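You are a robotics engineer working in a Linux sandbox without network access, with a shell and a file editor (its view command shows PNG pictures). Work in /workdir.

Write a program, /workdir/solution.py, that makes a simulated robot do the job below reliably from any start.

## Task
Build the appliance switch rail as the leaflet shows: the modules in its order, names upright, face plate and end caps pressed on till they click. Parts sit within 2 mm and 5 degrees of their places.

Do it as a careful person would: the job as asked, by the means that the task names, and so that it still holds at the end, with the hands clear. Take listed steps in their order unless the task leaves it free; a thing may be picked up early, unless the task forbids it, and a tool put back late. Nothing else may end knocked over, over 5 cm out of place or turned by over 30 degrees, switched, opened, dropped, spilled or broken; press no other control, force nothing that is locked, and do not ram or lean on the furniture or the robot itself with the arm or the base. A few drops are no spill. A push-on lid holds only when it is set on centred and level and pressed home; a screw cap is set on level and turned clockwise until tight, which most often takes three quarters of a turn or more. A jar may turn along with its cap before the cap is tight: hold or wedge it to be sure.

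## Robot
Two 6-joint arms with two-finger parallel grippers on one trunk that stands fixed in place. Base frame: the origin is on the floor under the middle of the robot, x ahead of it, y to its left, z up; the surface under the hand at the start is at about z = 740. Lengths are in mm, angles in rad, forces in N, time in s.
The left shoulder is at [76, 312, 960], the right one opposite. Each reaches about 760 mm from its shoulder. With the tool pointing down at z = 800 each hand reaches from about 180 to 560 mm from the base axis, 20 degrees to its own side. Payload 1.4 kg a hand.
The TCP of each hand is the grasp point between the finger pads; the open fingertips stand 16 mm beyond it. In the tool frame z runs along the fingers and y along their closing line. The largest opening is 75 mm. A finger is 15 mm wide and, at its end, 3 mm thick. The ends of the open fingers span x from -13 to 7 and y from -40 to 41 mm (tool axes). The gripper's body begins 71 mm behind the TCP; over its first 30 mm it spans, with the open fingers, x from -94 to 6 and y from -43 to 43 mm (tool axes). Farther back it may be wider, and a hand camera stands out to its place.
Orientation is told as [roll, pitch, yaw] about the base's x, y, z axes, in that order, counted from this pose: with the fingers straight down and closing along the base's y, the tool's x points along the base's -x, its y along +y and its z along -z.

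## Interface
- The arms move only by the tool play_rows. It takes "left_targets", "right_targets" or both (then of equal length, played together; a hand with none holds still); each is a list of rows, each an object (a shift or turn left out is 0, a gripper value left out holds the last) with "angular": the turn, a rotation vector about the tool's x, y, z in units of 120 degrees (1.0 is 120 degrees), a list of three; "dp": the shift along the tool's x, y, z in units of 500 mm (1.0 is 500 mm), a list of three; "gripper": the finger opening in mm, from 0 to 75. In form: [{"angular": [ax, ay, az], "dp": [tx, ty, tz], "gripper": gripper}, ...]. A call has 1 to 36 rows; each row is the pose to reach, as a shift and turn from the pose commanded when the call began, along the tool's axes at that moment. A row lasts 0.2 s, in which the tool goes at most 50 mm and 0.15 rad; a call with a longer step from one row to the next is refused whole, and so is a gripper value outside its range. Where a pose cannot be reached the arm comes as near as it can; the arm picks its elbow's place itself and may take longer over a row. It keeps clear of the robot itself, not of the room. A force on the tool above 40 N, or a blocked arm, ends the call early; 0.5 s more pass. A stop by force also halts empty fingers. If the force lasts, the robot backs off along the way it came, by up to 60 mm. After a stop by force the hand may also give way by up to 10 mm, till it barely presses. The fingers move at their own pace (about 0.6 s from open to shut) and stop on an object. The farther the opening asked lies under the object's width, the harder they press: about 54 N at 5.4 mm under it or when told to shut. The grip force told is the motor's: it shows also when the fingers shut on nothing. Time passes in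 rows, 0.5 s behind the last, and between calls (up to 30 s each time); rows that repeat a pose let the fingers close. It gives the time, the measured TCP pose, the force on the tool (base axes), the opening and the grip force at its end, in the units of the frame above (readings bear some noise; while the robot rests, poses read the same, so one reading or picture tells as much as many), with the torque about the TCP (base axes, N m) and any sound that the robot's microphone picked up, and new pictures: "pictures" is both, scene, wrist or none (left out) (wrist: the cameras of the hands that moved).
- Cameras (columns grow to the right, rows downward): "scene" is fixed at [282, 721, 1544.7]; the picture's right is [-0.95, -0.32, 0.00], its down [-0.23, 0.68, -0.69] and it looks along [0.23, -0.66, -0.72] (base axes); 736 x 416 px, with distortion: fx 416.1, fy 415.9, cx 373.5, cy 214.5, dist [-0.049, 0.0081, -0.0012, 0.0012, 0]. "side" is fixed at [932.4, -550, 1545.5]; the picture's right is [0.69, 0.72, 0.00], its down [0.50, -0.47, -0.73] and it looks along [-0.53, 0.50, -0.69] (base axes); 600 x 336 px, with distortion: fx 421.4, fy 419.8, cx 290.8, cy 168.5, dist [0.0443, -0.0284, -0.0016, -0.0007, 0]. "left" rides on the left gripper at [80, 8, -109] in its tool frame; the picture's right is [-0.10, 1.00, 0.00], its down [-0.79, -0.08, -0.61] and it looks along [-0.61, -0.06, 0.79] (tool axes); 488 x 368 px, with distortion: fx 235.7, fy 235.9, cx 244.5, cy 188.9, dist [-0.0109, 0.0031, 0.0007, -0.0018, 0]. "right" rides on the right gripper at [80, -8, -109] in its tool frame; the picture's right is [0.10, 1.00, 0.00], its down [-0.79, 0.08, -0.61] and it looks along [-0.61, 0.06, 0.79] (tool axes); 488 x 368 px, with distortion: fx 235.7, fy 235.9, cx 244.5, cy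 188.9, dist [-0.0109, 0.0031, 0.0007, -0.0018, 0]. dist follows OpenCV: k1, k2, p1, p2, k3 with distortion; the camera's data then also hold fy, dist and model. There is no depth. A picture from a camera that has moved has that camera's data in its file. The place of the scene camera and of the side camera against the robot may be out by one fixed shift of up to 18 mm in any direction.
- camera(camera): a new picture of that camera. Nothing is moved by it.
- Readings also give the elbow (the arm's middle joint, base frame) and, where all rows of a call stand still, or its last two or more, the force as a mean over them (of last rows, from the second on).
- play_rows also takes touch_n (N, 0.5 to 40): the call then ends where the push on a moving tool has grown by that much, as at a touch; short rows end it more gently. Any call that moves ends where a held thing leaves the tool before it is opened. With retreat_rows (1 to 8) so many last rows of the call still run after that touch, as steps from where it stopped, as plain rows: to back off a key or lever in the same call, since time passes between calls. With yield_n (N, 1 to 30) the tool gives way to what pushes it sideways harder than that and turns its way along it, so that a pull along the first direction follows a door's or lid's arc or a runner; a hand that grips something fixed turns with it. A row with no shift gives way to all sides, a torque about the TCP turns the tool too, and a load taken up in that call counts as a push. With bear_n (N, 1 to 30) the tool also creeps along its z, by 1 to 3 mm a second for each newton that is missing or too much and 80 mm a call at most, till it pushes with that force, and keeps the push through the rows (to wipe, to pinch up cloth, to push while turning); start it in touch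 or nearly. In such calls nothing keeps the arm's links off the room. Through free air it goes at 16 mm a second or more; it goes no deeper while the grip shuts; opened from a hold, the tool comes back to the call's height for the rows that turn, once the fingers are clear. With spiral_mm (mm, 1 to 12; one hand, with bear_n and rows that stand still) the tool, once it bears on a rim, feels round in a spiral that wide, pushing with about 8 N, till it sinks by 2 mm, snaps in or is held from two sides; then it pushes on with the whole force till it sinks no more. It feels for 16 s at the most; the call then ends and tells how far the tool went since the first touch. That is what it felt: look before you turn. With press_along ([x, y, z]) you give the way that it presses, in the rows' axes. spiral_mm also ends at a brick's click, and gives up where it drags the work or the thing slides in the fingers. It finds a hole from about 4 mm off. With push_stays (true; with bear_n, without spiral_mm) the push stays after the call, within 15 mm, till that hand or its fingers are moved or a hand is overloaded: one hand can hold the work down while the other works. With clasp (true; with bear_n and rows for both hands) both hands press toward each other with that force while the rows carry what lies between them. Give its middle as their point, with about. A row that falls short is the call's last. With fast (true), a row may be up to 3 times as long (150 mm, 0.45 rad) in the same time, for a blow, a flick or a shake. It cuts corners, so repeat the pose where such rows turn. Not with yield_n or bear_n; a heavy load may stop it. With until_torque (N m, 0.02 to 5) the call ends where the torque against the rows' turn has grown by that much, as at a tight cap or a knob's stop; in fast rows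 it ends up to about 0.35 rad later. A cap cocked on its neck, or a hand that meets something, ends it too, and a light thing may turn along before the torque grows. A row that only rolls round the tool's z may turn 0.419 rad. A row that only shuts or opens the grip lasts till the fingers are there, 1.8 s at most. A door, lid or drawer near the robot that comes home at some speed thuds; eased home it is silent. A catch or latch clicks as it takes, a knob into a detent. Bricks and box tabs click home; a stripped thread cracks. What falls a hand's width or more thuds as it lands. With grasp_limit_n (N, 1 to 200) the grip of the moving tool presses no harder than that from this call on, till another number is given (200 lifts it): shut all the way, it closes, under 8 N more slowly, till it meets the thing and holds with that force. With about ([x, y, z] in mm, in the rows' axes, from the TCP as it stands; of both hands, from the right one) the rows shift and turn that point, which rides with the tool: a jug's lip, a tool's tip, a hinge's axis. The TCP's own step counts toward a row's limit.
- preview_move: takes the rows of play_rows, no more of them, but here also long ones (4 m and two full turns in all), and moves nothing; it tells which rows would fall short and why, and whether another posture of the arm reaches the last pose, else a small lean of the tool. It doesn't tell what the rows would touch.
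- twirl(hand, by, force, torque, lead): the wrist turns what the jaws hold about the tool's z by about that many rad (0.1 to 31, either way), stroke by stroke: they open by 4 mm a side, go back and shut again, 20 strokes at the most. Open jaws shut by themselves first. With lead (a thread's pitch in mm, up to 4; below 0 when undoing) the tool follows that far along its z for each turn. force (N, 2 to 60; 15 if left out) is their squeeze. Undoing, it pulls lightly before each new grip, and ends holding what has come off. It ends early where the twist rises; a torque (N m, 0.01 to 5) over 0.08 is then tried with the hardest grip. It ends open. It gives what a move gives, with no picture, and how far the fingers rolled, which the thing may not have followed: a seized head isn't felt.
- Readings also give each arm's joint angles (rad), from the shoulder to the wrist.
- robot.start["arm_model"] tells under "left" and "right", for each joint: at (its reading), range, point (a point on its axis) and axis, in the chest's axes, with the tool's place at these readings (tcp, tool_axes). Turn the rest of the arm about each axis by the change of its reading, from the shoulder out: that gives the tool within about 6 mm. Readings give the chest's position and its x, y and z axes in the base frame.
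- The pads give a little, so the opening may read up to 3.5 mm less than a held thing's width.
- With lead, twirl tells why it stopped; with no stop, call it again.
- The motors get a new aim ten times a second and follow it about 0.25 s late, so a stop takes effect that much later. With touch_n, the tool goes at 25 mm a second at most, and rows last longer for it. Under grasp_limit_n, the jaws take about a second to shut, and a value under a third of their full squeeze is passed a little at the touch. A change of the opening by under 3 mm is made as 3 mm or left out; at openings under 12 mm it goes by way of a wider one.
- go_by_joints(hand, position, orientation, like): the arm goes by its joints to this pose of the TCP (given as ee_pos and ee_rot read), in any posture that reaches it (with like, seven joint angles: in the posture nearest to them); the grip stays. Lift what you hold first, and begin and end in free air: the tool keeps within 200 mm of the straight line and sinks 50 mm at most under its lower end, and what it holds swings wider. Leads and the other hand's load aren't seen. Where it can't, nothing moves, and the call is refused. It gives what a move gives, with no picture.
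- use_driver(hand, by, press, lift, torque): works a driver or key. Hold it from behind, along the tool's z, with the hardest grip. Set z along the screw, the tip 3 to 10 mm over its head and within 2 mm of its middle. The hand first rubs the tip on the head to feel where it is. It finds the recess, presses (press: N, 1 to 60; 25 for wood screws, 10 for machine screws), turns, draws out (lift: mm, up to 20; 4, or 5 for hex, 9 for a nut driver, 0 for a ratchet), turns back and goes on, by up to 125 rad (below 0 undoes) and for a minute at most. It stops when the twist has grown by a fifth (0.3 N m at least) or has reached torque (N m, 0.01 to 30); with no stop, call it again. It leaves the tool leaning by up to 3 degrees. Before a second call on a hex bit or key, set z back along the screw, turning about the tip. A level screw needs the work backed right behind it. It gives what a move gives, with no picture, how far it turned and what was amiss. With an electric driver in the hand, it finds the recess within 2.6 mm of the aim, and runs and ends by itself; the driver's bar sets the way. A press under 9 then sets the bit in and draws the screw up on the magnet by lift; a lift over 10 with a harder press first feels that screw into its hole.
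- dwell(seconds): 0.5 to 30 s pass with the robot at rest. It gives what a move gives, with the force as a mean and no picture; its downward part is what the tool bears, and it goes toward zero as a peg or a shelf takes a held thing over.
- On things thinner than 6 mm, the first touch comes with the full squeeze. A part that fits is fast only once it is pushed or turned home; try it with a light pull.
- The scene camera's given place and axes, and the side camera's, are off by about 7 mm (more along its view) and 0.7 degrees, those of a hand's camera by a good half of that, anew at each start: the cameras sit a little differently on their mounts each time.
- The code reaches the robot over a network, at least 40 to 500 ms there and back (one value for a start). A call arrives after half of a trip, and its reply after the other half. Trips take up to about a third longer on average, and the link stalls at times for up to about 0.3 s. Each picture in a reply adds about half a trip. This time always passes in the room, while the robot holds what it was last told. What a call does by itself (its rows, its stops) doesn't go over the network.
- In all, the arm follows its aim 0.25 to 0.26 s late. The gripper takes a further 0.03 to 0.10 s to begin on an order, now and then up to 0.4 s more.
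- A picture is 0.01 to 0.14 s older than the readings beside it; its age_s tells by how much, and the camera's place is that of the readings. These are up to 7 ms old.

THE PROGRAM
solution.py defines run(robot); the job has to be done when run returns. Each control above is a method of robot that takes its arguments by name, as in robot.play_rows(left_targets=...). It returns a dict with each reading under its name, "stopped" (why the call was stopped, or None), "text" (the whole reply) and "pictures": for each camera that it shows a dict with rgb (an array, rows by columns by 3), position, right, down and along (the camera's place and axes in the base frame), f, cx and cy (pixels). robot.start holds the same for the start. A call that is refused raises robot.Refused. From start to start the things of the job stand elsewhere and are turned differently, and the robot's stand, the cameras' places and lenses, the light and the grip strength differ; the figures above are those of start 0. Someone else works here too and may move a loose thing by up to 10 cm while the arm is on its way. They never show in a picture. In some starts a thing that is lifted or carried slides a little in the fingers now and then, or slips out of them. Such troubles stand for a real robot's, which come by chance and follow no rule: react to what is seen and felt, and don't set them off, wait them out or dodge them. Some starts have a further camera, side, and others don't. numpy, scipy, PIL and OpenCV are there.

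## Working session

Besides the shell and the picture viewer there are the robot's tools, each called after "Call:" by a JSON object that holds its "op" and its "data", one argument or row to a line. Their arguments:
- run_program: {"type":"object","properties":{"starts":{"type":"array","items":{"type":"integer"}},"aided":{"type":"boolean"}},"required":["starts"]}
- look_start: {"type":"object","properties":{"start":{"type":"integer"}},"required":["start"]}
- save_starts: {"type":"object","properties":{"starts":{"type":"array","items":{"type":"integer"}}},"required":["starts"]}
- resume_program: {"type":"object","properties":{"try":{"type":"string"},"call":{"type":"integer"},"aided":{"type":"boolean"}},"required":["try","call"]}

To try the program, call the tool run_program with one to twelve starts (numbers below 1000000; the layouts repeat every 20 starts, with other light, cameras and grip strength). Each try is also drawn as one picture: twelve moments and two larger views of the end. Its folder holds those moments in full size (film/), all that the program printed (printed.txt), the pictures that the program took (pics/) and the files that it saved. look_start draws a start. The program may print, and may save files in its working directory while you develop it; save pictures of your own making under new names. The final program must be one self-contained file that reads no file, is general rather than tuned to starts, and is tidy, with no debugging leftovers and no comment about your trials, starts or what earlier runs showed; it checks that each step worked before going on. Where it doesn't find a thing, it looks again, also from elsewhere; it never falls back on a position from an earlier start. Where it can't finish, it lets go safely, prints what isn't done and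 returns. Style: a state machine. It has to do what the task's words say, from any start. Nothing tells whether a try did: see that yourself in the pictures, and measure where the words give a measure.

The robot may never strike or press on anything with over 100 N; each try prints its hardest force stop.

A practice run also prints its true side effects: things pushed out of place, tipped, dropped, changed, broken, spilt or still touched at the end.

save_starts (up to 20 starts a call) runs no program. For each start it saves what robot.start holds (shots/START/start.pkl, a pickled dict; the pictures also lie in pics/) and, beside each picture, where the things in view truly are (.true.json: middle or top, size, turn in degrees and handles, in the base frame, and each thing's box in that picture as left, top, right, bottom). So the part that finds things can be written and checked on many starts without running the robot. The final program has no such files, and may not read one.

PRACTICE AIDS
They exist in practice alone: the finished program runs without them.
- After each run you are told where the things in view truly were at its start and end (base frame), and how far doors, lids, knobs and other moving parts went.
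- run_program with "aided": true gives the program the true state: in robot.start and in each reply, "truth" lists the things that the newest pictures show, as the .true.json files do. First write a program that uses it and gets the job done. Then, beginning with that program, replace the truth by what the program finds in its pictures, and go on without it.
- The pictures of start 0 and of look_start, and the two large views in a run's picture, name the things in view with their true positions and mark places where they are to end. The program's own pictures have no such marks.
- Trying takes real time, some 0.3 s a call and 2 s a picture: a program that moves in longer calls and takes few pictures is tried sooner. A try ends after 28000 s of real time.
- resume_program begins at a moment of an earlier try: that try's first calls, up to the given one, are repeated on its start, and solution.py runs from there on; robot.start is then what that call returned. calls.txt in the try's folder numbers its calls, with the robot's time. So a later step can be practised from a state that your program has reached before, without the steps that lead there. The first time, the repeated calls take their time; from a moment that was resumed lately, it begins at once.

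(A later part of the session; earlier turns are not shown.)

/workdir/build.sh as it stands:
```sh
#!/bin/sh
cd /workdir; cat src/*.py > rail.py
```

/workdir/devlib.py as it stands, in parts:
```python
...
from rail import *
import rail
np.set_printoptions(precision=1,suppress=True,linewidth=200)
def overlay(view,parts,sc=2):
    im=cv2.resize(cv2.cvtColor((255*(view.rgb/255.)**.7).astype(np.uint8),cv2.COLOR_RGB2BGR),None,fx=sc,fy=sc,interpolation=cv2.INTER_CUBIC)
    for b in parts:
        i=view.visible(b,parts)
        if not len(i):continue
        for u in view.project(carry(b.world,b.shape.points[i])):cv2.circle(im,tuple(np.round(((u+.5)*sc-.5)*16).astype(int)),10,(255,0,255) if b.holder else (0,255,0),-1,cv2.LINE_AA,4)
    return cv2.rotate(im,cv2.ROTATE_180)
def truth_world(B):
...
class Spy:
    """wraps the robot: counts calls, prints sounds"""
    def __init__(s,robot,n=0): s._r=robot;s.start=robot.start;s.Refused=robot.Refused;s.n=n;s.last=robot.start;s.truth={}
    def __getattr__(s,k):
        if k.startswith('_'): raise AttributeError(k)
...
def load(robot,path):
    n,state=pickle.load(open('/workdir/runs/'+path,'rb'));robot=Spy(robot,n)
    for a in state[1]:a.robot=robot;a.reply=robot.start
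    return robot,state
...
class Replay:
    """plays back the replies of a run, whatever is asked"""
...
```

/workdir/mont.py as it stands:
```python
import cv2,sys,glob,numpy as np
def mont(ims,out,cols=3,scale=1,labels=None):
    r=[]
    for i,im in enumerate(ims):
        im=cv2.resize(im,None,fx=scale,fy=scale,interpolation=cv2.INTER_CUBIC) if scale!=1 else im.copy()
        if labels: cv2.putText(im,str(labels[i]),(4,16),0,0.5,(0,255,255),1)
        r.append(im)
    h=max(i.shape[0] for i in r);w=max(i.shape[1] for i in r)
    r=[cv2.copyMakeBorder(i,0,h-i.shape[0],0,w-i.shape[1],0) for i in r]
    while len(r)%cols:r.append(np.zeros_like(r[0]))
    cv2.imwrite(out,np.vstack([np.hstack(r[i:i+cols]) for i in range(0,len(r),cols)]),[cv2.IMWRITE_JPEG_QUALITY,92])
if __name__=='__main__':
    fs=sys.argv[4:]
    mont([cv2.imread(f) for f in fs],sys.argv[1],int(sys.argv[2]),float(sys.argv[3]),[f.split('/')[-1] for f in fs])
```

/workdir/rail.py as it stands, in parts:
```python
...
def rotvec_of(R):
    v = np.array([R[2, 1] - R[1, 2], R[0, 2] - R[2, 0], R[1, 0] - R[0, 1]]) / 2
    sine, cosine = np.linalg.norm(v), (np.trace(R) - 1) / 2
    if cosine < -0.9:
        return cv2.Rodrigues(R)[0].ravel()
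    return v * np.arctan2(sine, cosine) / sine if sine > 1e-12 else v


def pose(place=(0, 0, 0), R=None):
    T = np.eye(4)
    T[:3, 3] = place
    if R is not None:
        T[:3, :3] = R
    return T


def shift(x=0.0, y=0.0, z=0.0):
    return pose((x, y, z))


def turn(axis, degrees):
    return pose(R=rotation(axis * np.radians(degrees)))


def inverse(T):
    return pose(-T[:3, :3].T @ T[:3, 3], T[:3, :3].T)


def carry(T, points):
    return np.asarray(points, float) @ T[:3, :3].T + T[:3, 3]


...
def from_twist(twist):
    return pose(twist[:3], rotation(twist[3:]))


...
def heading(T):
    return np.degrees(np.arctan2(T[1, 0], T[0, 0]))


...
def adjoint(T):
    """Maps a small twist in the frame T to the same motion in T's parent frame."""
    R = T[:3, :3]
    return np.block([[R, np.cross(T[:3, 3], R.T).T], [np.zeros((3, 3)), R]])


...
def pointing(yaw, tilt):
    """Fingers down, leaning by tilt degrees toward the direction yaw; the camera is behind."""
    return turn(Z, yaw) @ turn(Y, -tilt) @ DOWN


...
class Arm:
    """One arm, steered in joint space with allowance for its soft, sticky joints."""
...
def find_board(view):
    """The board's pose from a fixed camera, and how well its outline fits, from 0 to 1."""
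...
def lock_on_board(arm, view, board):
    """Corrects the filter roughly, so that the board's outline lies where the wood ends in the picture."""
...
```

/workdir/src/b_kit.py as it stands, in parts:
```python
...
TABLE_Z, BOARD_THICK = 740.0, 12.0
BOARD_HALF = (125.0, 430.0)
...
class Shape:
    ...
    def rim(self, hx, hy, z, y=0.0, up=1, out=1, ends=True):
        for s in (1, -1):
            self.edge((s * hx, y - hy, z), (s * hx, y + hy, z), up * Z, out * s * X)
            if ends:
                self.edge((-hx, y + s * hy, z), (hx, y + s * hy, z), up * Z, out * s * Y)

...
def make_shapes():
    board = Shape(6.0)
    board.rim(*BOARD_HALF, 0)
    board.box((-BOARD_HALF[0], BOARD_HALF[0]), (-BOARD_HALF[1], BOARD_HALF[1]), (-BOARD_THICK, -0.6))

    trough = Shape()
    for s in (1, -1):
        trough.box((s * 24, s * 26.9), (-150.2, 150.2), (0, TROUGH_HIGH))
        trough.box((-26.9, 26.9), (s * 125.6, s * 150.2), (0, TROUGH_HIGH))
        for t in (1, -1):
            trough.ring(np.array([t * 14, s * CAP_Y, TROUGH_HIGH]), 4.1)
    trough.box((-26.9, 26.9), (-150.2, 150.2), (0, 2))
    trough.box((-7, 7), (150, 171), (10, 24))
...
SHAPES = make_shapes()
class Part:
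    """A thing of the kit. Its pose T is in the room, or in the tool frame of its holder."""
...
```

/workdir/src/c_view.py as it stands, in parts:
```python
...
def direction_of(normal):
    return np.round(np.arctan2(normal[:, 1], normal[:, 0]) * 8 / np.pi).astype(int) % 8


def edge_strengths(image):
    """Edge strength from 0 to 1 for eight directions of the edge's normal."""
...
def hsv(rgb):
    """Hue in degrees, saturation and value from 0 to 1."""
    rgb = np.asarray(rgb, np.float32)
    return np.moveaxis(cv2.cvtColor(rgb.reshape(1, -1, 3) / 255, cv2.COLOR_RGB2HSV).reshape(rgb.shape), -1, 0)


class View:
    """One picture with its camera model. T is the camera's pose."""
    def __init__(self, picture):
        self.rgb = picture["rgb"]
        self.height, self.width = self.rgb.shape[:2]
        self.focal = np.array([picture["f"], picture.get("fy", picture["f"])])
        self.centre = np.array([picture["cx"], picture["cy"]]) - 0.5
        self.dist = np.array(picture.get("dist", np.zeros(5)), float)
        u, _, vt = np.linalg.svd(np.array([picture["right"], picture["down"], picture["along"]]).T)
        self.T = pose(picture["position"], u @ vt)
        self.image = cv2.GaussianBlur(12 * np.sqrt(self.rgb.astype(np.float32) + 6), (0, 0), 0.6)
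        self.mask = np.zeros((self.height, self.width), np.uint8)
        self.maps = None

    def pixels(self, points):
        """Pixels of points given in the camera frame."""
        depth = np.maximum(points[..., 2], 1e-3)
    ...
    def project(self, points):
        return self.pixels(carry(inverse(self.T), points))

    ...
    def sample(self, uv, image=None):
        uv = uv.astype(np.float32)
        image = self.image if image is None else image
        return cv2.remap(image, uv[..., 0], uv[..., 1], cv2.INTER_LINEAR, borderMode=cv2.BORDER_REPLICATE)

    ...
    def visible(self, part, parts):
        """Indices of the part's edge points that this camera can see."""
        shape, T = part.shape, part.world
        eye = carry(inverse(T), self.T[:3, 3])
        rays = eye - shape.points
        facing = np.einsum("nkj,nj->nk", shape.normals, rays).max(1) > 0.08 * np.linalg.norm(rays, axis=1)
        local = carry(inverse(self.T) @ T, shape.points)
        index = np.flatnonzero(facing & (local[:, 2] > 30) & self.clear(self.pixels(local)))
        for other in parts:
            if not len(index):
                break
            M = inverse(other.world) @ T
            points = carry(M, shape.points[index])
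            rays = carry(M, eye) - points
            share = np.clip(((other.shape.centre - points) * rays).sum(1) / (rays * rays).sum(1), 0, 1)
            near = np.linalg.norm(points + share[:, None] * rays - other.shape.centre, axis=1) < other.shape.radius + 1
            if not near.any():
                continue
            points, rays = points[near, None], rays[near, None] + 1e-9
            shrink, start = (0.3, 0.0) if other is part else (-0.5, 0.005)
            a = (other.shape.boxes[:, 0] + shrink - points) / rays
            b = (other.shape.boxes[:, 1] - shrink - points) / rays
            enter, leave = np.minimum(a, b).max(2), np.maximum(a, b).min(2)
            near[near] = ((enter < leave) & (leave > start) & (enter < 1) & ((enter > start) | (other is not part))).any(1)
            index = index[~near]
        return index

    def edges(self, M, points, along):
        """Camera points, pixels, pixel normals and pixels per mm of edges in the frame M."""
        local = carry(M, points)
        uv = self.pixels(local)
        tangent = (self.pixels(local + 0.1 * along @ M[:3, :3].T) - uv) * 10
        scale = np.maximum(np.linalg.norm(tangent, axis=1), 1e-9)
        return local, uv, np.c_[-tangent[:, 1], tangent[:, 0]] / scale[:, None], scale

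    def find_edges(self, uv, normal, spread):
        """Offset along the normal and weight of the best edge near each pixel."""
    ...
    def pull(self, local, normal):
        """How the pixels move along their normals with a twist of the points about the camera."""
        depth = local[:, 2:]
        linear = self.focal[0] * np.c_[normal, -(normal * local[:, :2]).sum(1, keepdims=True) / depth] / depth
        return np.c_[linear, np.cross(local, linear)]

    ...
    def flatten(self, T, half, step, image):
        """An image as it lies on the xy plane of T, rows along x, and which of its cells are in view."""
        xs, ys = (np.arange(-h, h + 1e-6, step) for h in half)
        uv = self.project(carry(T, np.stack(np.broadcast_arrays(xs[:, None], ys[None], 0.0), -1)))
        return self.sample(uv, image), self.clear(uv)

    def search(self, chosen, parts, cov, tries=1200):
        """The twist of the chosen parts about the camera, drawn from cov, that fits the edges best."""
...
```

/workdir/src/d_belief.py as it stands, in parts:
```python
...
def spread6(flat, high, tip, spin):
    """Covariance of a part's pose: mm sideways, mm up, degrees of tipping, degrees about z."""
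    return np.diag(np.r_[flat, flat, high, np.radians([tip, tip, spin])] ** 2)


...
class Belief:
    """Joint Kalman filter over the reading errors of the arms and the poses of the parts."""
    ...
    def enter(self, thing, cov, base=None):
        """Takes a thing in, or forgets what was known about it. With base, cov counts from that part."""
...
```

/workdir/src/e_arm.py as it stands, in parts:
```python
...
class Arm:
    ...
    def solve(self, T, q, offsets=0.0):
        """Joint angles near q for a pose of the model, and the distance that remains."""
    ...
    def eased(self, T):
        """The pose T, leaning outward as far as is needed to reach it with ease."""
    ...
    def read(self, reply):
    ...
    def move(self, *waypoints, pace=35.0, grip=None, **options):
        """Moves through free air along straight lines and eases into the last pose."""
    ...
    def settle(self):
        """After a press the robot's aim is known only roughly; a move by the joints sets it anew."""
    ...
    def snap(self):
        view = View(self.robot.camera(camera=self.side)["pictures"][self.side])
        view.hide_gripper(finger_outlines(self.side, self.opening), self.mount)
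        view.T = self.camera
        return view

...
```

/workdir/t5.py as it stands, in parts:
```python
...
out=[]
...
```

View /workdir/v/a.jpg

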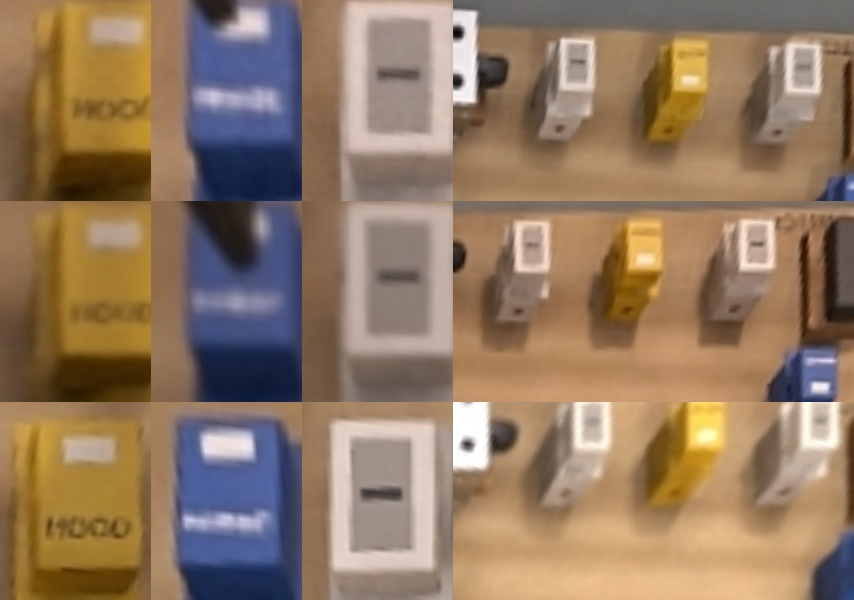

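```bash
cd /workdir; python3 - <<'EOF'
s=open('src/b_kit.py').read()
s=s.replace("""    board.rim(*BOARD_HALF, 0)
""","""    board.rim(*BOARD_HALF, 0)
    board.rim(*BOARD_HALF, -BOARD_THICK, up=-1)
""")
open('src/b_kit.py','w').write(s)
EOF
cat >> src/f_find.py <<'EOF'
HUES = {"red": 0.0, "yellow": 47.0, "green": 135.0, "blue": 217.0}


def colour_of(view, part, parts):
    """Name of the colour that the part's faces have in the picture."""
    index, shape = view.visible(part, parts), part.shape
    rays = carry(inverse(part.world), view.T[:3, 3]) - shape.points[index]
    normals = shape.normals[index]
    facing = np.einsum("nkj,nj->nk", normals, rays) > 0.3 * np.linalg.norm(rays, axis=1, keepdims=True)
    inside = (shape.points[index, None] - 2.5 * normals[:, ::-1])[facing]
    if len(inside) < 10:
        return None
    rgb = np.median(view.sample(view.project(carry(part.world, inside))[None], view.rgb)[0], axis=0)
    hue, saturation, value = hsv(rgb)
    if saturation > 0.45 and value > 0.3 * view.brightness:
        for name, centre in HUES.items():
            if abs((hue - centre + 180) % 360 - 180) < (10 if name in ("red", "yellow") else 35):
                return name
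    if value < 0.6 * view.brightness:
        return "dark"
    return "white" if saturation < 0.3 else None


def likely_places(view, shape, rest, plane, half, count):
    """Poses on a patch of the plane in which the shape's top outline fits the picture, best first."""
    step, pad = 1.5, int(shape.radius / 3) + 1
    points, along = carry(rest, shape.points), shape.along @ rest[:3, :3].T
    top = ((shape.normals @ rest[2, :3]).max(1) > 0.9) & (np.abs(along[:, 2]) < 0.2)
    top &= points[:, 2] > points[top, 2].max() - 7
    some = np.random.default_rng(0).permutation(np.flatnonzero(top))[:100]
    points, along = points[some], along[some]
    flat, shown = view.flatten(plane @ shift(z=np.median(points[:, 2])), half, step, view.image)
    maps = [cv2.dilate(np.where(shown, strength, np.float32(0.1)), np.ones((3, 3)))[::2, ::2] for strength in edge_strengths(flat)]
    rows, columns = maps[0].shape
    maps = np.pad(np.array(maps), ((0, 0), (pad, pad), (pad, pad)), constant_values=0.1)
    best, best_yaw = np.zeros((2, rows, columns), np.float32)
    turned = 180 if np.allclose(rest[:3, :3], np.diag(np.diag(rest)[:3])) else 360
    for yaw in np.arange(-turned / 2, turned / 2, np.degrees(3 / shape.radius)):
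        R = turn(Z, yaw)[:3, :3]
        cells = np.round((points @ R.T)[:, :2] / (2 * step)).astype(int) + pad
        directions = direction_of((along @ R.T)[:, :2] * (1, -1))
        fit = sum(maps[k, row:row + rows, column:column + columns] for k, (row, column) in zip(directions, cells))
        best_yaw[fit > best] = yaw
        best = np.maximum(best, fit)
    peaks = np.argwhere(best == cv2.dilate(best, np.ones((3, 3))))
    peaks = peaks[np.argsort(-best[tuple(peaks.T)])[:count]]
    return [plane @ shift(*(peak * 2 * step - half)) @ turn(Z, best_yaw[tuple(peak)]) @ rest for peak in peaks]


def fit_part(view, part, parts, high):
    """Shifts the part till its edges fit the picture, and returns how well they do, from 0 to 1."""
    M = adjoint(inverse(view.T) @ pose(carry(part.T, part.shape.centre)))
    cov = M @ spread6(2.0, high, 0.1, np.degrees(2.5 / part.shape.radius)) @ M.T
    part.T = view.T @ from_twist(view.search([part], parts, cov, 300)) @ inverse(view.T) @ part.T
    index = view.visible(part, parts)
    if len(index) < 0.25 * len(part.shape.points):
        return 0.0
    _, uv, normal, _ = view.edges(inverse(view.T) @ part.T, part.shape.points[index], part.shape.along[index])
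    offset, weight = view.find_edges(uv, normal, 1.1)
    return np.mean(weight * (np.abs(offset) < 1))


EOF
python3 - <<'EOF'
s=open('/workdir/src/c_view.py').read()
s=s.replace('''        self.maps = None

    def pixels''','''        self.maps = None
        self.brightness = np.percentile(self.rgb.max(2), 85) / 255

    def pixels''')
open('/workdir/src/c_view.py','w').write(s)
EOF
./build.sh; python3 t5.py; cat > t6.py <<'EOF'
from devlib import *
V=pickle.load(open('tmp/views.pkl','rb'))
truth={'trough':[(484,45,752)],'grid':[(571,45,760)],'plate':[(656,45,760)],'cap':[(493,445,754),(493,-355,754)],'module':[(493,-225,752),(493,250,752),(568,415,752),(493,380,752),(493,315,752),(568,-325,752),(493,-160,752),(493,-290,752)]}
import sys
for s,tag,side,v,Tb in V:
    if tag=='leaf' or s not in map(int,sys.argv[1:]):continue
    print('---',s,tag,side,round(v.brightness,2))
    for kind in truth:
        t=time.time();res=[]
        z={'grid':8,'plate':8,'cap':2}.get(kind,0)
        for T in likely_places(v,SHAPES[kind],np.eye(4),Tb@shift(z=z),(150,450),4 if SHAPES[kind].radius>100 else 40):
            p=Part('x',kind,T);f=fit_part(v,p,[p],3 if z else .5)
            pos=(inverse(Tb)@p.T)[:3,3]+(568,45,752);d=min((pos-q for q in truth[kind]),key=np.linalg.norm)
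            res.append((f,colour_of(v,p,[p]),d,heading(inverse(Tb)@p.T),pos))
        res.sort(key=lambda r:-r[0]);out=[];seen=[]
        for f,c,d,h,pos in res:
            if any(np.linalg.norm(pos-q)<15 for q in seen):continue
            seen.append(pos);out.append(f'{f:.2f} {c} '+(f'({d[0]:.0f},{d[1]:.0f},{d[2]:.0f};{h:.0f})' if np.linalg.norm(d)<12 else f'X{pos[0]:.0f},{pos[1]:.0f}'))
        print(kind,f'{time.time()-t:.1f}s',' | '.join(out[:7 if kind=='module' else 2]))
EOF
python3 t6.py 20 33
```

```text
29 OutOfReach("the left hand can't reach [511. 123. 974.]")
32 IndexError('list index out of range')
38 IndexError('list index out of range')
60
--- 20 end left 0.58
trough 0.3s 0.45 dark X563,50 | 0.45 dark X563,79
grid 0.2s 0.74 dark (2,-9,2;-0) | 0.65 dark X575,60
plate 0.2s 0.85 white (2,-7,1;-0) | 0.54 dark X574,35
cap 0.4s 0.88 dark (1,-1,2;-1) | 0.73 None X531,20
module 0.4s 0.83 blue (3,-2,0;1) | 0.66 yellow (3,-5,0;-1) | 0.63 white (3,-3,-0;1) | 0.55 white (3,-9,0;2) | 0.50 None X640,-37 | 0.41 dark X640,124 | 0.41 dark X561,-42
--- 20 end right 0.56
trough 0.3s 0.56 dark X560,70 | 0.55 dark X560,46
grid 0.2s 0.88 dark (1,4,-1;0) | 0.67 dark X571,73
plate 0.2s 0.90 white (0,2,1;-0) | 0.79 white X657,77
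cap 0.4s 0.95 dark (-0,1,2;-0) | 0.78 white X651,71
module 0.4s 0.77 red (1,2,1;-0) | 0.77 green (1,4,1;-1) | 0.69 white (1,1,0;1) | 0.69 white (1,1,0;2) | 0.56 dark X565,-6 | 0.52 dark X559,124 | 0.50 dark X564,17
--- 20 mid left 0.62
trough 0.3s 0.48 white X486,23 | 0.42 white (2,5,-0;-0)
grid 0.2s 0.84 dark (-1,0,7;0) | 0.62 dark X571,74
plate 0.2s 0.77 white (2,1,1;-0) | 0.71 white X658,18
cap 0.3s 0.90 white X653,74 | 0.88 white X656,103
module 0.4s 0.57 dark X645,63 | 0.50 dark X638,142 | 0.48 dark X644,114 | 0.48 dark X567,88 | 0.46 dark X637,37 | 0.43 dark X560,-45 | 0.43 dark X636,11
--- 20 low left 0.56
trough 0.3s 0.37 None X460,333 | 0.37 dark X460,310
grid 0.2s 0.49 white X658,44 | 0.44 white X654,96
plate 0.2s 0.75 white X659,10 | 0.73 white (3,-8,-0;-0)
cap 0.3s 0.93 dark (1,-2,4;1) | 0.77 white X651,44
module 0.3s 0.73 blue (4,-2,-0;2) | 0.67 white (2,-4,0;0) | 0.53 None (3,-6,-0;0) | 0.47 None (3,-8,1;2) | 0.47 None X444,441 | 0.46 dark X555,411 | 0.46 dark X633,107
--- 33 end left 0.55
trough 0.3s 0.32 dark X513,94 | 0.31 dark X512,73
grid 0.2s 0.64 dark X573,33 | 0.58 dark X570,10
plate 0.2s 0.68 white (-2,-4,-3;-1) | 0.51 dark X573,7
cap 0.4s 0.75 None X531,20 | 0.72 dark (2,-5,6;-1)
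module 0.4s 0.63 blue (6,-5,-0;0) | 0.57 white X498,234 | 0.57 white (7,-7,-0;-1) | 0.54 yellow (2,-12,1;-5) | 0.44 None X632,-25 | 0.43 dark X559,-31 | 0.42 dark X574,34
--- 33 end right 0.55
trough 0.3s 0.43 None (0,-10,0;-0)
grid 0.2s 0.75 dark (1,4,2;-0) | 0.65 dark X573,24
plate 0.2s 0.60 dark X571,46 | 0.43 dark X570,24
cap 0.3s 0.92 dark (2,-2,-3;1) | 0.73 None X529,-17
module 0.4s 0.70 red (1,2,1;-1) | 0.62 white (2,-1,-0;0) | 0.58 dark (2,2,0;-1) | 0.49 dark X565,-57 | 0.47 white (1,-1,-0;-4) | 0.43 dark X566,109 | 0.42 None X478,-223
--- 33 mid left 0.58
trough 0.3s 0.54 white X486,31 | 0.42 dark (1,1,0;0)
grid 0.2s 0.70 dark (-0,-4,5;1) | 0.62 dark X570,70
plate 0.2s 0.79 white (-0,-1,3;0) | 0.67 white X659,71
cap 0.3s 0.86 white X653,43 | 0.80 dark X566,98
module 0.4s 0.60 dark X497,-174 | 0.49 dark X566,-48 | 0.45 dark X639,34 | 0.44 dark X564,113 | 0.43 dark X583,111 | 0.43 dark X567,85 | 0.42 dark X567,-20
--- 33 low left 0.52
trough 0.3s 0.37 None X461,309 | 0.28 None X461,231
grid 0.2s 0.45 white X650,40 | 0.44 white X575,113
plate 0.2s 0.71 white (-0,-8,-1;-1) | 0.66 white X658,64
cap 0.4s 0.77 white X649,74 | 0.71 white X646,41
module 0.4s 0.48 None X500,233 | 0.47 dark X561,145 | 0.45 white (3,-7,1;-2) | 0.44 yellow X498,301 | 0.43 dark X558,408 | 0.42 dark X634,103 | 0.39 dark X633,129
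```

```bash
cd /workdir; python3 - <<'EOF'
s=open('devlib.py').read()
s=s.replace("import rail\n","import rail,builtins\ndef print(*a,**k):\n    with open('log.txt','a') as fh: builtins.print(*a,**k,file=fh)\nif os.getcwd()=='/workdir': print=builtins.print\n",1)
s=s.replace("s.truth={}\n","s.truth={};pickle.dump(dict(robot.start),open('start.pkl','wb'))\n",1)
open('devlib.py','w').write(s)
EOF
cat > surv.py <<'EOF'
from devlib import *
def survey(robot,look):
    B=Belief();L,R=A=[Arm(robot,s,B) for s in('left','right')]
    fit,T=find_board(View(robot.start['pictures']['scene']))
    board=Part('board','board',T);B.enter(board,spread6(14,.5,.05,1.2))
    for arm in A:
        arm.settle()
        arm.move(arm.eased(board.T@shift(-165,arm.sign*250,200)@pointing(0,24)));look(arm,board,'end')
    for arm in A:
        arm.move(arm.eased(board.T@shift(-150,arm.sign*20,175)@pointing(0,24)));look(arm,board,'mid')
        arm.move(arm.eased(board.T@shift(100,arm.sign*30-50,130)@pointing(0,55)));look(arm,board,'leaf')
        arm.move(arm.eased(board.T@shift(-70,arm.sign*100,170)@pointing(0,24)),arm.eased(board.T@shift(-110,arm.sign*300,150)@pointing(0,22)));look(arm,board,'low')
EOF
cat > solution.py <<'EOF'
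import sys;sys.path.insert(0,'/workdir')
from surv import *
def run(robot):
    def look(arm,board,tag):
        view=arm.snap()
        if tag!='leaf':lock_on_board(arm,view,board);arm.look(view=view)
    try: survey(Spy(robot),look)
    except Trouble as e: builtins.print(e)
EOF
```

```text
(no output)
```

Call:
{"op": "run_program", "data": {
  "starts": [40,43,47,52,53,54]
}}

```text
start 40: the program ran to its end; ended at 37 s after 18 calls; force stops 0; side effects: none; picture: runs/018_start40/film.png
truly, at the start (base frame, mm): module grid middle [571.0, 45.0, 768.0], turned -90.0 degrees; red hob module middle [493.0, -225.0, 774.0], turned -90.0 degrees; white fuse module middle [493.0, 250.0, 774.0], turned -90.0 degrees; blue fridge module middle [568.0, 415.0, 774.0], turned -90.0 degrees; white fuse module middle [493.0, 380.0, 774.0], turned -90.0 degrees; yellow hood module middle [493.0, 315.0, 774.0], turned -90.0 degrees; white fuse module middle [568.0, -325.0, 774.0], turned -90.0 degrees; green washer module middle [493.0, -160.0, 774.0], turned -90.0 degrees; white fuse module middle [493.0, -290.0, 774.0], turned -90.0 degrees; face plate middle [656.0, 45.0, 767.0], turned -90.0 degrees; end cap middle [493.0, 445.0, 766.0], turned -90.0 degrees; end cap middle [493.0, -355.0, 766.0], turned -90.0 degrees; aluminium trough middle [484.0, 56.0, 769.0], turned -90.0 degrees; switch kit board middle [568.0, 45.0, 751.0], turned -90.0 degrees
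truly, at the end (base frame, mm): module grid middle [571.0, 45.0, 768.0], turned -90.0 degrees; red hob module middle [493.0, -225.0, 774.0], turned -90.0 degrees; white fuse module middle [493.0, 250.0, 774.0], turned -90.0 degrees; blue fridge module middle [568.0, 415.0, 774.0], turned -90.0 degrees; white fuse module middle [493.0, 380.0, 774.0], turned -90.0 degrees; yellow hood module middle [493.0, 315.0, 774.0], turned -90.0 degrees; white fuse module middle [568.0, -325.0, 774.0], turned -90.0 degrees; green washer module middle [493.0, -160.0, 774.0], turned -90.0 degrees; white fuse module middle [493.0, -290.0, 774.0], turned -90.0 degrees; face plate middle [656.0, 45.0, 767.0], turned -90.0 degrees; end cap middle [493.0, 445.0, 766.0], turned -90.0 degrees; end cap middle [493.0, -355.0, 766.0], turned -90.0 degrees; aluminium trough middle [484.0, 56.0, 769.0], turned -90.0 degrees; switch kit board middle [568.0, 45.0, 751.0], turned -90.0 degrees; switch rail leaflet middle [826.0, 117.0, 873.0], turned -91.0 degrees; laser bracket middle [873.0, -310.0, 1041.0], slid to -0.0 (shut 0.0, open 160.0)
truly, parts that move: laser bracket slides from 0 (shut) to 160 (open) mm: -0 at the start, -0 to -0 on the way, -0 at the end

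start 43: the program ran to its end; ended at 36 s after 18 calls; force stops 0; side effects: none; picture: runs/018_start43/film.png
truly, at the start (base frame, mm): module grid middle [571.0, 45.0, 768.0], turned -90.0 degrees; red hob module middle [493.0, -225.0, 774.0], turned -90.0 degrees; white fuse module middle [493.0, 250.0, 774.0], turned -90.0 degrees; blue fridge module middle [568.0, 415.0, 774.0], turned -90.0 degrees; white fuse module middle [493.0, 380.0, 774.0], turned -90.0 degrees; yellow hood module middle [493.0, 315.0, 774.0], turned -90.0 degrees; white fuse module middle [568.0, -325.0, 774.0], turned -90.0 degrees; green washer module middle [493.0, -160.0, 774.0], turned -90.0 degrees; white fuse module middle [493.0, -290.0, 774.0], turned -90.0 degrees; face plate middle [656.0, 45.0, 767.0], turned -90.0 degrees; end cap middle [493.0, 445.0, 766.0], turned -90.0 degrees; end cap middle [493.0, -355.0, 766.0], turned -90.0 degrees; aluminium trough middle [484.0, 56.0, 769.0], turned -90.0 degrees; switch kit board middle [568.0, 45.0, 751.0], turned -90.0 degrees
truly, at the end (base frame, mm): module grid middle [571.0, 45.0, 768.0], turned -90.0 degrees; red hob module middle [493.0, -225.0, 774.0], turned -90.0 degrees; white fuse module middle [493.0, 250.0, 774.0], turned -90.0 degrees; blue fridge module middle [568.0, 415.0, 774.0], turned -90.0 degrees; white fuse module middle [493.0, 380.0, 774.0], turned -90.0 degrees; yellow hood module middle [493.0, 315.0, 774.0], turned -90.0 degrees; white fuse module middle [568.0, -325.0, 774.0], turned -90.0 degrees; green washer module middle [493.0, -160.0, 774.0], turned -90.0 degrees; white fuse module middle [493.0, -290.0, 774.0], turned -90.0 degrees; face plate middle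 [656.0, 45.0, 767.0], turned -90.0 degrees; end cap middle [493.0, 445.0, 766.0], turned -90.0 degrees; end cap middle [493.0, -355.0, 766.0], turned -90.0 degrees; aluminium trough middle [484.0, 56.0, 769.0], turned -90.0 degrees; switch kit board middle [568.0, 45.0, 751.0], turned -90.0 degrees
truly, parts that move: laser bracket slides from 0 (shut) to 160 (open) mm: -0 at the start, -0 to -0 on the way, -0 at the end

start 47: the program ran to its end; ended at 31 s after 18 calls; force stops 0; side effects: none; picture: runs/018_start47/film.png
truly, at the start (base frame, mm): module grid middle [571.0, 45.0, 768.0], turned -90.0 degrees; red hob module middle [493.0, -225.0, 774.0], turned -90.0 degrees; white fuse module middle [493.0, 250.0, 774.0], turned -90.0 degrees; blue fridge module middle [568.0, 415.0, 774.0], turned -90.0 degrees; white fuse module middle [493.0, 380.0, 774.0], turned -90.0 degrees; yellow hood module middle [493.0, 315.0, 774.0], turned -90.0 degrees; white fuse module middle [568.0, -325.0, 774.0], turned -90.0 degrees; green washer module middle [493.0, -160.0, 774.0], turned -90.0 degrees; white fuse module middle [493.0, -290.0, 774.0], turned -90.0 degrees; face plate middle [656.0, 45.0, 767.0], turned -90.0 degrees; end cap middle [493.0, 445.0, 766.0], turned -90.0 degrees; end cap middle [493.0, -355.0, 766.0], turned -90.0 degrees
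truly, at the end (base frame, mm): module grid middle [571.0, 45.0, 768.0], turned -90.0 degrees; red hob module middle [493.0, -225.0, 774.0], turned -90.0 degrees; white fuse module middle [493.0, 250.0, 774.0], turned -90.0 degrees; blue fridge module middle [568.0, 415.0, 774.0], turned -90.0 degrees; white fuse module middle [493.0, 380.0, 774.0], turned -90.0 degrees; yellow hood module middle [493.0, 315.0, 774.0], turned -90.0 degrees; white fuse module middle [568.0, -325.0, 774.0], turned -90.0 degrees; green washer module middle [493.0, -160.0, 774.0], turned -90.0 degrees; white fuse module middle [493.0, -290.0, 774.0], turned -90.0 degrees; face plate middle [656.0, 45.0, 767.0], turned -90.0 degrees; end cap middle [493.0, 445.0, 766.0], turned -90.0 degrees; end cap middle [493.0, -355.0, 766.0], turned -90.0 degrees; aluminium trough middle [484.0, 56.0, 769.0], turned -90.0 degrees; switch kit board middle [568.0, 45.0, 751.0], turned -90.0 degrees
truly, parts that move: laser bracket slides from 0 (shut) to 160 (open) mm: -0 at the start, -0 to -0 on the way, -0 at the end

start 52: the program ran to its end; ended at 31 s after 18 calls; force stops 0; side effects: none; picture: runs/018_start52/film.png
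truly, at the start (base frame, mm): module grid middle [571.0, 45.0, 768.0], turned -90.0 degrees; red hob module middle [493.0, -225.0, 774.0], turned -90.0 degrees; white fuse module middle [493.0, 250.0, 774.0], turned -90.0 degrees; blue fridge module middle [568.0, 415.0, 774.0], turned -90.0 degrees; white fuse module middle [493.0, 380.0, 774.0], turned -90.0 degrees; yellow hood module middle [493.0, 315.0, 774.0], turned -90.0 degrees; white fuse module middle [568.0, -325.0, 774.0], turned -90.0 degrees; green washer module middle [493.0, -160.0, 774.0], turned -90.0 degrees; white fuse module middle [493.0, -290.0, 774.0], turned -90.0 degrees; face plate middle [656.0, 45.0, 767.0], turned -90.0 degrees; end cap middle [493.0, 445.0, 766.0], turned -90.0 degrees; end cap middle [493.0, -355.0, 766.0], turned -90.0 degrees
truly, at the end (base frame, mm): module grid middle [571.0, 45.0, 768.0], turned -90.0 degrees; red hob module middle [493.0, -225.0, 774.0], turned -90.0 degrees; white fuse module middle [493.0, 250.0, 774.0], turned -90.0 degrees; blue fridge module middle [568.0, 415.0, 774.0], turned -90.0 degrees; white fuse module middle [493.0, 380.0, 774.0], turned -90.0 degrees; yellow hood module middle [493.0, 315.0, 774.0], turned -90.0 degrees; white fuse module middle [568.0, -325.0, 774.0], turned -90.0 degrees; green washer module middle [493.0, -160.0, 774.0], turned -90.0 degrees; white fuse module middle [493.0, -290.0, 774.0], turned -90.0 degrees; face plate middle [656.0, 45.0, 767.0], turned -90.0 degrees; end cap middle [493.0, 445.0, 766.0], turned -90.0 degrees; end cap middle [493.0, -355.0, 766.0], turned -90.0 degrees; aluminium trough middle [484.0, 56.0, 769.0], turned -90.0 degrees; switch kit board middle [568.0, 45.0,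 751.0], turned -90.0 degrees
truly, parts that move: laser bracket slides from 0 (shut) to 160 (open) mm: -0 at the start, -0 to -0 on the way, -0 at the end

start 53: the program ran to its end; ended at 39 s after 18 calls; force stops 0; side effects: none; picture: runs/018_start53/film.png
truly, at the start (base frame, mm): module grid middle [571.0, 45.0, 768.0], turned -90.0 degrees; red hob module middle [493.0, -225.0, 774.0], turned -90.0 degrees; white fuse module middle [493.0, 250.0, 774.0], turned -90.0 degrees; blue fridge module middle [568.0, 415.0, 774.0], turned -90.0 degrees; white fuse module middle [493.0, 380.0, 774.0], turned -90.0 degrees; yellow hood module middle [493.0, 315.0, 774.0], turned -90.0 degrees; white fuse module middle [568.0, -325.0, 774.0], turned -90.0 degrees; green washer module middle [493.0, -160.0, 774.0], turned -90.0 degrees; white fuse module middle [493.0, -290.0, 774.0], turned -90.0 degrees; face plate middle [656.0, 45.0, 767.0], turned -90.0 degrees; end cap middle [493.0, 445.0, 766.0], turned -90.0 degrees; end cap middle [493.0, -355.0, 766.0], turned -90.0 degrees; aluminium trough middle [484.0, 56.0, 769.0], turned -90.0 degrees; switch kit board middle [568.0, 45.0, 751.0], turned -90.0 degrees
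truly, at the end (base frame, mm): module grid middle [571.0, 45.0, 768.0], turned -90.0 degrees; red hob module middle [493.0, -225.0, 774.0], turned -90.0 degrees; white fuse module middle [493.0, 250.0, 774.0], turned -90.0 degrees; blue fridge module middle [568.0, 415.0, 774.0], turned -90.0 degrees; white fuse module middle [493.0, 380.0, 774.0], turned -90.0 degrees; yellow hood module middle [493.0, 315.0, 774.0], turned -90.0 degrees; white fuse module middle [568.0, -325.0, 774.0], turned -90.0 degrees; green washer module middle [493.0, -160.0, 774.0], turned -90.0 degrees; white fuse module middle [493.0, -290.0, 774.0], turned -90.0 degrees; face plate middle [656.0, 45.0, 767.0], turned -90.0 degrees; end cap middle [493.0, 445.0, 766.0], turned -90.0 degrees; end cap middle [493.0, -355.0, 766.0], turned -90.0 degrees; aluminium trough middle [484.0, 56.0, 769.0], turned -90.0 degrees; switch kit board middle [568.0, 45.0, 751.0], turned -90.0 degrees; switch rail leaflet middle [839.0, 176.0, 873.0], turned -92.0 degrees; laser bracket middle [873.0, -310.0, 1041.0], slid to -0.0 (shut 0.0, open 160.0)
truly, parts that move: laser bracket slides from 0 (shut) to 160 (open) mm: -0 at the start, -0 to -0 on the way, -0 at the end

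start 54: the program ran to its end; ended at 36 s after 18 calls; force stops 0; side effects: none; picture: runs/018_start54/film.png
truly, at the start (base frame, mm): module grid middle [571.0, 45.0, 768.0], turned -90.0 degrees; red hob module middle [493.0, -225.0, 774.0], turned -90.0 degrees; white fuse module middle [493.0, 250.0, 774.0], turned -90.0 degrees; blue fridge module middle [568.0, 415.0, 774.0], turned -90.0 degrees; white fuse module middle [493.0, 380.0, 774.0], turned -90.0 degrees; yellow hood module middle [493.0, 315.0, 774.0], turned -90.0 degrees; white fuse module middle [568.0, -325.0, 774.0], turned -90.0 degrees; green washer module middle [493.0, -160.0, 774.0], turned -90.0 degrees; white fuse module middle [493.0, -290.0, 774.0], turned -90.0 degrees; face plate middle [656.0, 45.0, 767.0], turned -90.0 degrees; end cap middle [493.0, 445.0, 766.0], turned -90.0 degrees; end cap middle [493.0, -355.0, 766.0], turned -90.0 degrees; aluminium trough middle [484.0, 56.0, 769.0], turned -90.0 degrees; switch kit board middle [568.0, 45.0, 751.0], turned -90.0 degrees
truly, at the end (base frame, mm): module grid middle [571.0, 45.0, 768.0], turned -90.0 degrees; red hob module middle [493.0, -225.0, 774.0], turned -90.0 degrees; white fuse module middle [493.0, 250.0, 774.0], turned -90.0 degrees; blue fridge module middle [568.0, 415.0, 774.0], turned -90.0 degrees; white fuse module middle [493.0, 380.0, 774.0], turned -90.0 degrees; yellow hood module middle [493.0, 315.0, 774.0], turned -90.0 degrees; white fuse module middle [568.0, -325.0, 774.0], turned -90.0 degrees; green washer module middle [493.0, -160.0, 774.0], turned -90.0 degrees; white fuse module middle [493.0, -290.0, 774.0], turned -90.0 degrees; face plate middle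 [656.0, 45.0, 767.0], turned -90.0 degrees; end cap middle [493.0, 445.0, 766.0], turned -90.0 degrees; end cap middle [493.0, -355.0, 766.0], turned -90.0 degrees; aluminium trough middle [484.0, 56.0, 769.0], turned -90.0 degrees; switch kit board middle [568.0, 45.0, 751.0], turned -90.0 degrees; laser bracket middle [873.0, -310.0, 1041.0], slid to -0.0 (shut 0.0, open 160.0)
truly, parts that move: laser bracket slides from 0 (shut) to 160 (open) mm: -0 at the start, -0 to -0 on the way, -0 at the end
```

```bash
cd /workdir; cat > t5.py <<'EOF'
from surv import *
import devlib
rail.Arm.look=devlib._look
out=[]
for s in(40,43,47,52,53,54):
    def look(arm,board,tag):
        view=arm.snap()
        if tag!='leaf':lock_on_board(arm,view,board);arm.look(view=view)
        view.maps=None;out.append((s,tag,arm.side,view,board.T.copy()))
    survey(Replay(f'018_start{s}'),look)
pickle.dump(out,open('tmp/views2.pkl','wb'))
from mont import mont
mont([overlay(v,[Part('b','board',Tb)],1) for s,tag,side,v,Tb in out if s==43 and tag!='leaf'],'v/a.jpg',3,.85)
EOF
python3 t5.py; sed -i 's/views.pkl/views2.pkl/' t6.py; sed -i 's/out\[:7 if kind==.module. else 2\]/out[:5 if kind=="module" else 2]/' t6.py; python3 t6.py 43 53 | grep -v '^$'
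```

```text
--- 43 end left 0.53
trough 0.3s 0.65 dark X486,30 | 0.44 dark (3,11,-0;0)
grid 0.2s 0.70 dark X573,27 | 0.62 dark (4,10,-0;1)
plate 0.2s 0.74 white X657,31 | 0.44 dark X577,20
cap 0.3s 0.94 dark (2,0,-0;-1) | 0.76 yellow X504,310
module 0.4s 0.84 blue (5,-2,-0;1) | 0.74 None (4,-6,-0;2) | 0.63 None X498,238 | 0.57 dark X560,61 | 0.56 white (4,-3,-0;0)
--- 43 end right 0.61
trough 0.3s 0.90 white (4,4,0;-0) | 0.74 white X488,27
grid 0.2s 0.63 dark X572,77 | 0.58 dark (1,6,-1;-0)
plate 0.2s 0.81 white (-3,3,-0;-1) | 0.63 dark X567,62
cap 0.4s 0.95 dark (1,-4,0;1) | 0.77 white X647,96
module 0.4s 0.74 green (3,2,0;-2) | 0.64 white (0,-2,-0;-1) | 0.63 red (2,-1,-0;2) | 0.61 dark X556,-32 | 0.58 None X623,90
--- 43 mid left 0.59
trough 0.3s 0.81 dark (6,7,-0;-0) | 0.79 dark X489,28
grid 0.2s 0.55 None X652,70 | 0.50 dark X574,15
plate 0.2s 0.73 white X659,69 | 0.73 white (5,-4,-0;0)
cap 0.3s 0.98 dark X578,71 | 0.92 dark X581,99
module 0.4s 0.57 None X622,57 | 0.53 None X622,84 | 0.53 dark X498,-181 | 0.50 dark X558,82 | 0.48 None X631,6
--- 43 low left 0.61
trough 0.3s 0.33 dark X450,306 | 0.29 dark X450,286
grid 0.2s 0.60 dark X654,30 | 0.52 white X660,85
plate 0.2s 0.76 white X660,30 | 0.66 white X661,57
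cap 0.4s 0.77 dark (-0,-3,5;0) | 0.76 blue X570,413
module 0.4s 0.73 blue (6,-4,0;-0) | 0.53 None X498,235 | 0.51 white (5,-6,0;2) | 0.49 dark X552,146 | 0.48 dark X552,94
--- 43 mid right 0.6
trough 0.3s 0.78 white (5,9,1;-0) | 0.77 dark X489,29
grid 0.2s 0.50 white X654,68 | 0.45 dark X574,12
plate 0.2s 0.72 white (5,-4,-0;0) | 0.71 white X658,68
cap 0.3s 0.71 None X651,83 | 0.71 dark X582,12
module 0.4s 0.64 dark X560,1 | 0.57 dark X560,23 | 0.56 white X560,80 | 0.55 None X623,26 | 0.55 dark X560,50
--- 43 low right 0.57
trough 0.3s 0.71 white X637,65 | 0.69 white X638,88
grid 0.2s 0.61 white X657,56 | 0.57 white X653,85
plate 0.2s 0.76 white X659,59 | 0.74 white X660,87
cap 0.3s 0.81 dark (3,-2,1;2) | 0.81 white X640,27
module 0.4s 0.51 dark X552,-7 | 0.49 dark X622,11 | 0.49 red (-9,5,-1;10) | 0.48 None X633,111 | 0.46 dark X552,20
--- 53 end left 0.65
trough 0.3s 0.67 dark (2,-1,0;0) | 0.56 white X486,69
grid 0.2s 0.63 dark X570,14 | 0.59 dark X571,69
plate 0.2s 0.75 white (-7,3,1;-0) | 0.58 dark X563,33
cap 0.3s 0.90 dark (1,5,-0;0) | 0.73 dark X555,144
module 0.4s 0.93 blue (-3,1,0;-1) | 0.66 white (1,4,0;-0) | 0.63 None (3,1,0;0) | 0.60 dark X556,153 | 0.59 dark X550,-33
--- 53 end right 0.61
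trough 0.3s 0.93 white (-0,8,-0;1) | 0.77 white X483,28
grid 0.2s 0.53 dark X567,72 | 0.52 dark X568,20
plate 0.2s 0.59 dark X559,39 | 0.57 dark X562,21
cap 0.4s 0.96 dark (3,1,-2;-1) | 0.83 dark X556,-50
module 0.4s 0.79 red (1,7,-0;1) | 0.77 green (1,7,-0;-1) | 0.63 white (2,4,0;-2) | 0.55 white (3,3,-0;-2) | 0.53 dark X547,35
--- 53 mid left 0.68
trough 0.3s 0.71 white X489,63 | 0.66 white X488,88
grid 0.2s 0.71 dark X568,58 | 0.52 dark X569,31
plate 0.2s 0.62 dark X569,59 | 0.38 dark X505,71
cap 0.3s 0.90 dark X572,86 | 0.90 white X627,87
module 0.4s 0.77 dark (2,6,-0;4) | 0.71 red (2,3,-0;3) | 0.52 white X497,271 | 0.51 dark X600,98 | 0.51 dark X610,71
--- 53 low left 0.6
trough 0.3s 0.34 None X487,176 | 0.25 None X450,290
grid 0.2s 0.53 None X636,54 | 0.44 dark X568,95
plate 0.2s 0.52 None X640,50 | 0.48 dark X574,93
cap 0.4s 0.89 dark (2,4,-1;-2) | 0.73 white X642,-1
module 0.4s 0.71 None (3,-1,-0;-3) | 0.67 white (3,2,0;2) | 0.55 None (3,-2,0;1) | 0.54 dark X546,85 | 0.52 dark X545,137
--- 53 mid right 0.69
trough 0.3s 0.91 white (1,10,0;0) | 0.72 white X485,30
grid 0.2s 0.86 dark (1,10,-0;1) | 0.64 white X654,54
plate 0.2s 0.89 white (-1,9,0;1) | 0.86 white X656,26
cap 0.3s 0.86 dark X558,-0 | 0.77 dark X556,54
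module 0.4s 0.83 green (0,8,-0;1) | 0.63 white X494,262 | 0.61 dark X546,39 | 0.56 white X555,90 | 0.55 white X620,12
--- 53 low right 0.66
trough 0.3s 0.72 white X632,37 | 0.69 white X630,61
grid 0.2s 0.59 white X645,41 | 0.53 white X648,95
plate 0.2s 0.83 white (-3,2,-2;1) | 0.74 white X655,18
cap 0.3s 0.93 dark (3,0,-2;-1) | 0.60 None X641,-26
module 0.4s 0.77 green (1,5,0;-0) | 0.76 red (1,4,0;-0) | 0.70 white (1,3,1;-1) | 0.65 white (3,2,-0;-1) | 0.53 white X626,27
```

View /workdir/v/a.jpg

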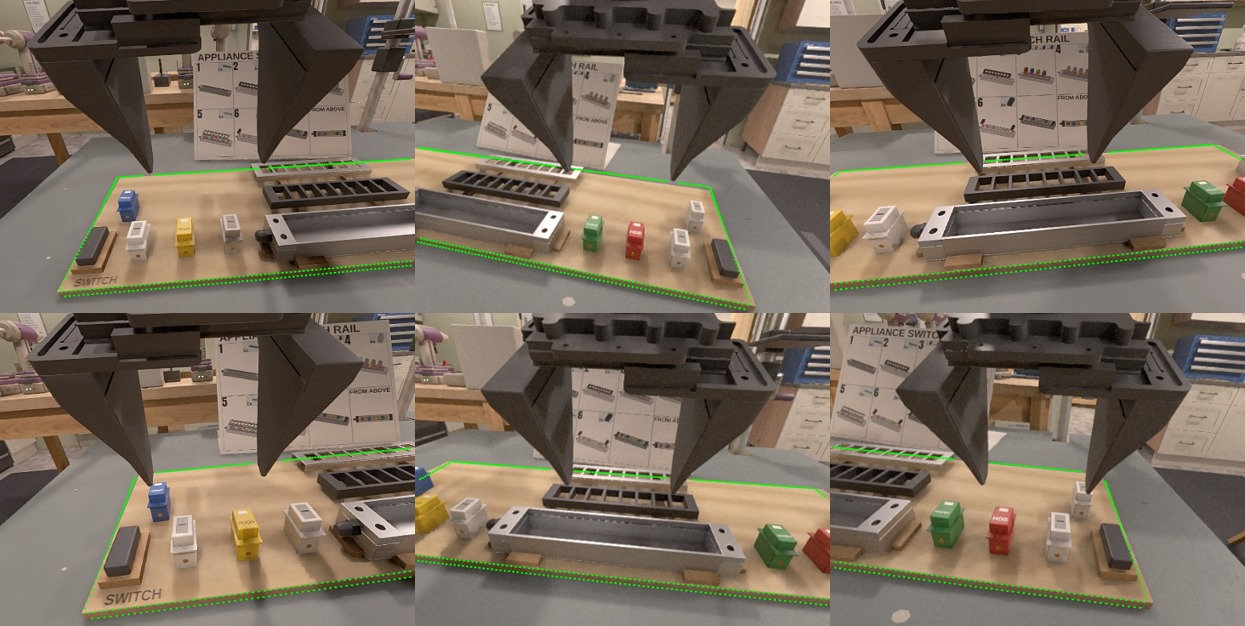

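```bash
cd /workdir; cat > t7.py <<'EOF'
from devlib import *
from mont import mont
V=pickle.load(open('tmp/views2.pkl','rb'))
B=Belief();P=truth_world(B);parts=[p for p in B.parts if p.kind!='board']
def fitcam(v):
    for k in range(2):
        t=v.search(parts,parts,np.diag(np.r_[[10/(1+3*k)]*3,[.025/(1+3*k)]*3]**2),12000);v.T=v.T@inverse(from_twist(t))
    for spread in(3,2,2,1.5,1.2,1,1):
        H=np.zeros((6,6));g=np.zeros(6);m=[]
        for p in parts:
            i=v.visible(p,parts)
            if not len(i):continue
            local,uv,n,sc=v.edges(inverse(v.T)@p.T,p.shape.points[i],p.shape.along[i]);o,w=v.find_edges(uv,n,spread);m+=list(abs(o)<1)
            w=w/(1+(2*o/spread)**2);J=-v.pull(local,n);H+=(J.T*w)@J;g+=J.T@(w*o)
        v.T=v.T@from_twist(np.linalg.solve(H,g))
    return np.mean(m)
ims=[]
for s,tag,side,v,Tb in V:
    if tag!='end':continue
    v.T=P['board'].T@inverse(Tb)@v.T;T0=v.T.copy();m=fitcam(v)
    print(s,side,round(m,2),v.T[:3,3]-T0[:3,3],np.degrees(rotvec_of(v.T[:3,:3]@T0[:3,:3].T)))
    if s in(43,53):
        im=overlay(v,B.parts,3);ims.append(im[480:,:900] if side=='left' else im[480:,-900:])
mont(ims,'v/a.jpg',2,.72)
EOF
python3 t7.py
```

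```text
40 left 0.91 [ -2.6  11.9 -28.2] [-0.1 -2.9 -0.1]
40 right 0.84 [-0.2 -6.8 -8.5] [ 0.4 -0.8  0.3]
43 left 0.91 [ -3.    7.4 -22.5] [ 0.2 -2.5  0. ]
43 right 0.92 [ -9.7   4.9 -21.4] [-0.7 -3.4 -0.3]
47 left 0.91 [ 0.2  2.1 -3. ] [-0.1 -0.2 -0.1]
47 right 0.93 [-10.2   7.8  -4.3] [-0.3 -2.  -0.1]
52 left 0.79 [ 23.3   2.1 -17.9] [1.5 2.  0.9]
52 right 0.92 [-6.1 15.4 -2.2] [-1.3 -1.2 -0.7]
53 left 0.93 [-14.8  -8.6 -21.9] [ 1.  -4.2  0.5]
53 right 0.91 [ -0.4 -17.8  -8.8] [ 1.8 -0.9  1. ]
54 left 0.8 [ -1.5   7.  -13.9] [-0.3 -1.5 -0.2]
54 right 0.92 [0.  0.  0.7] [0.  0.1 0.1]
```

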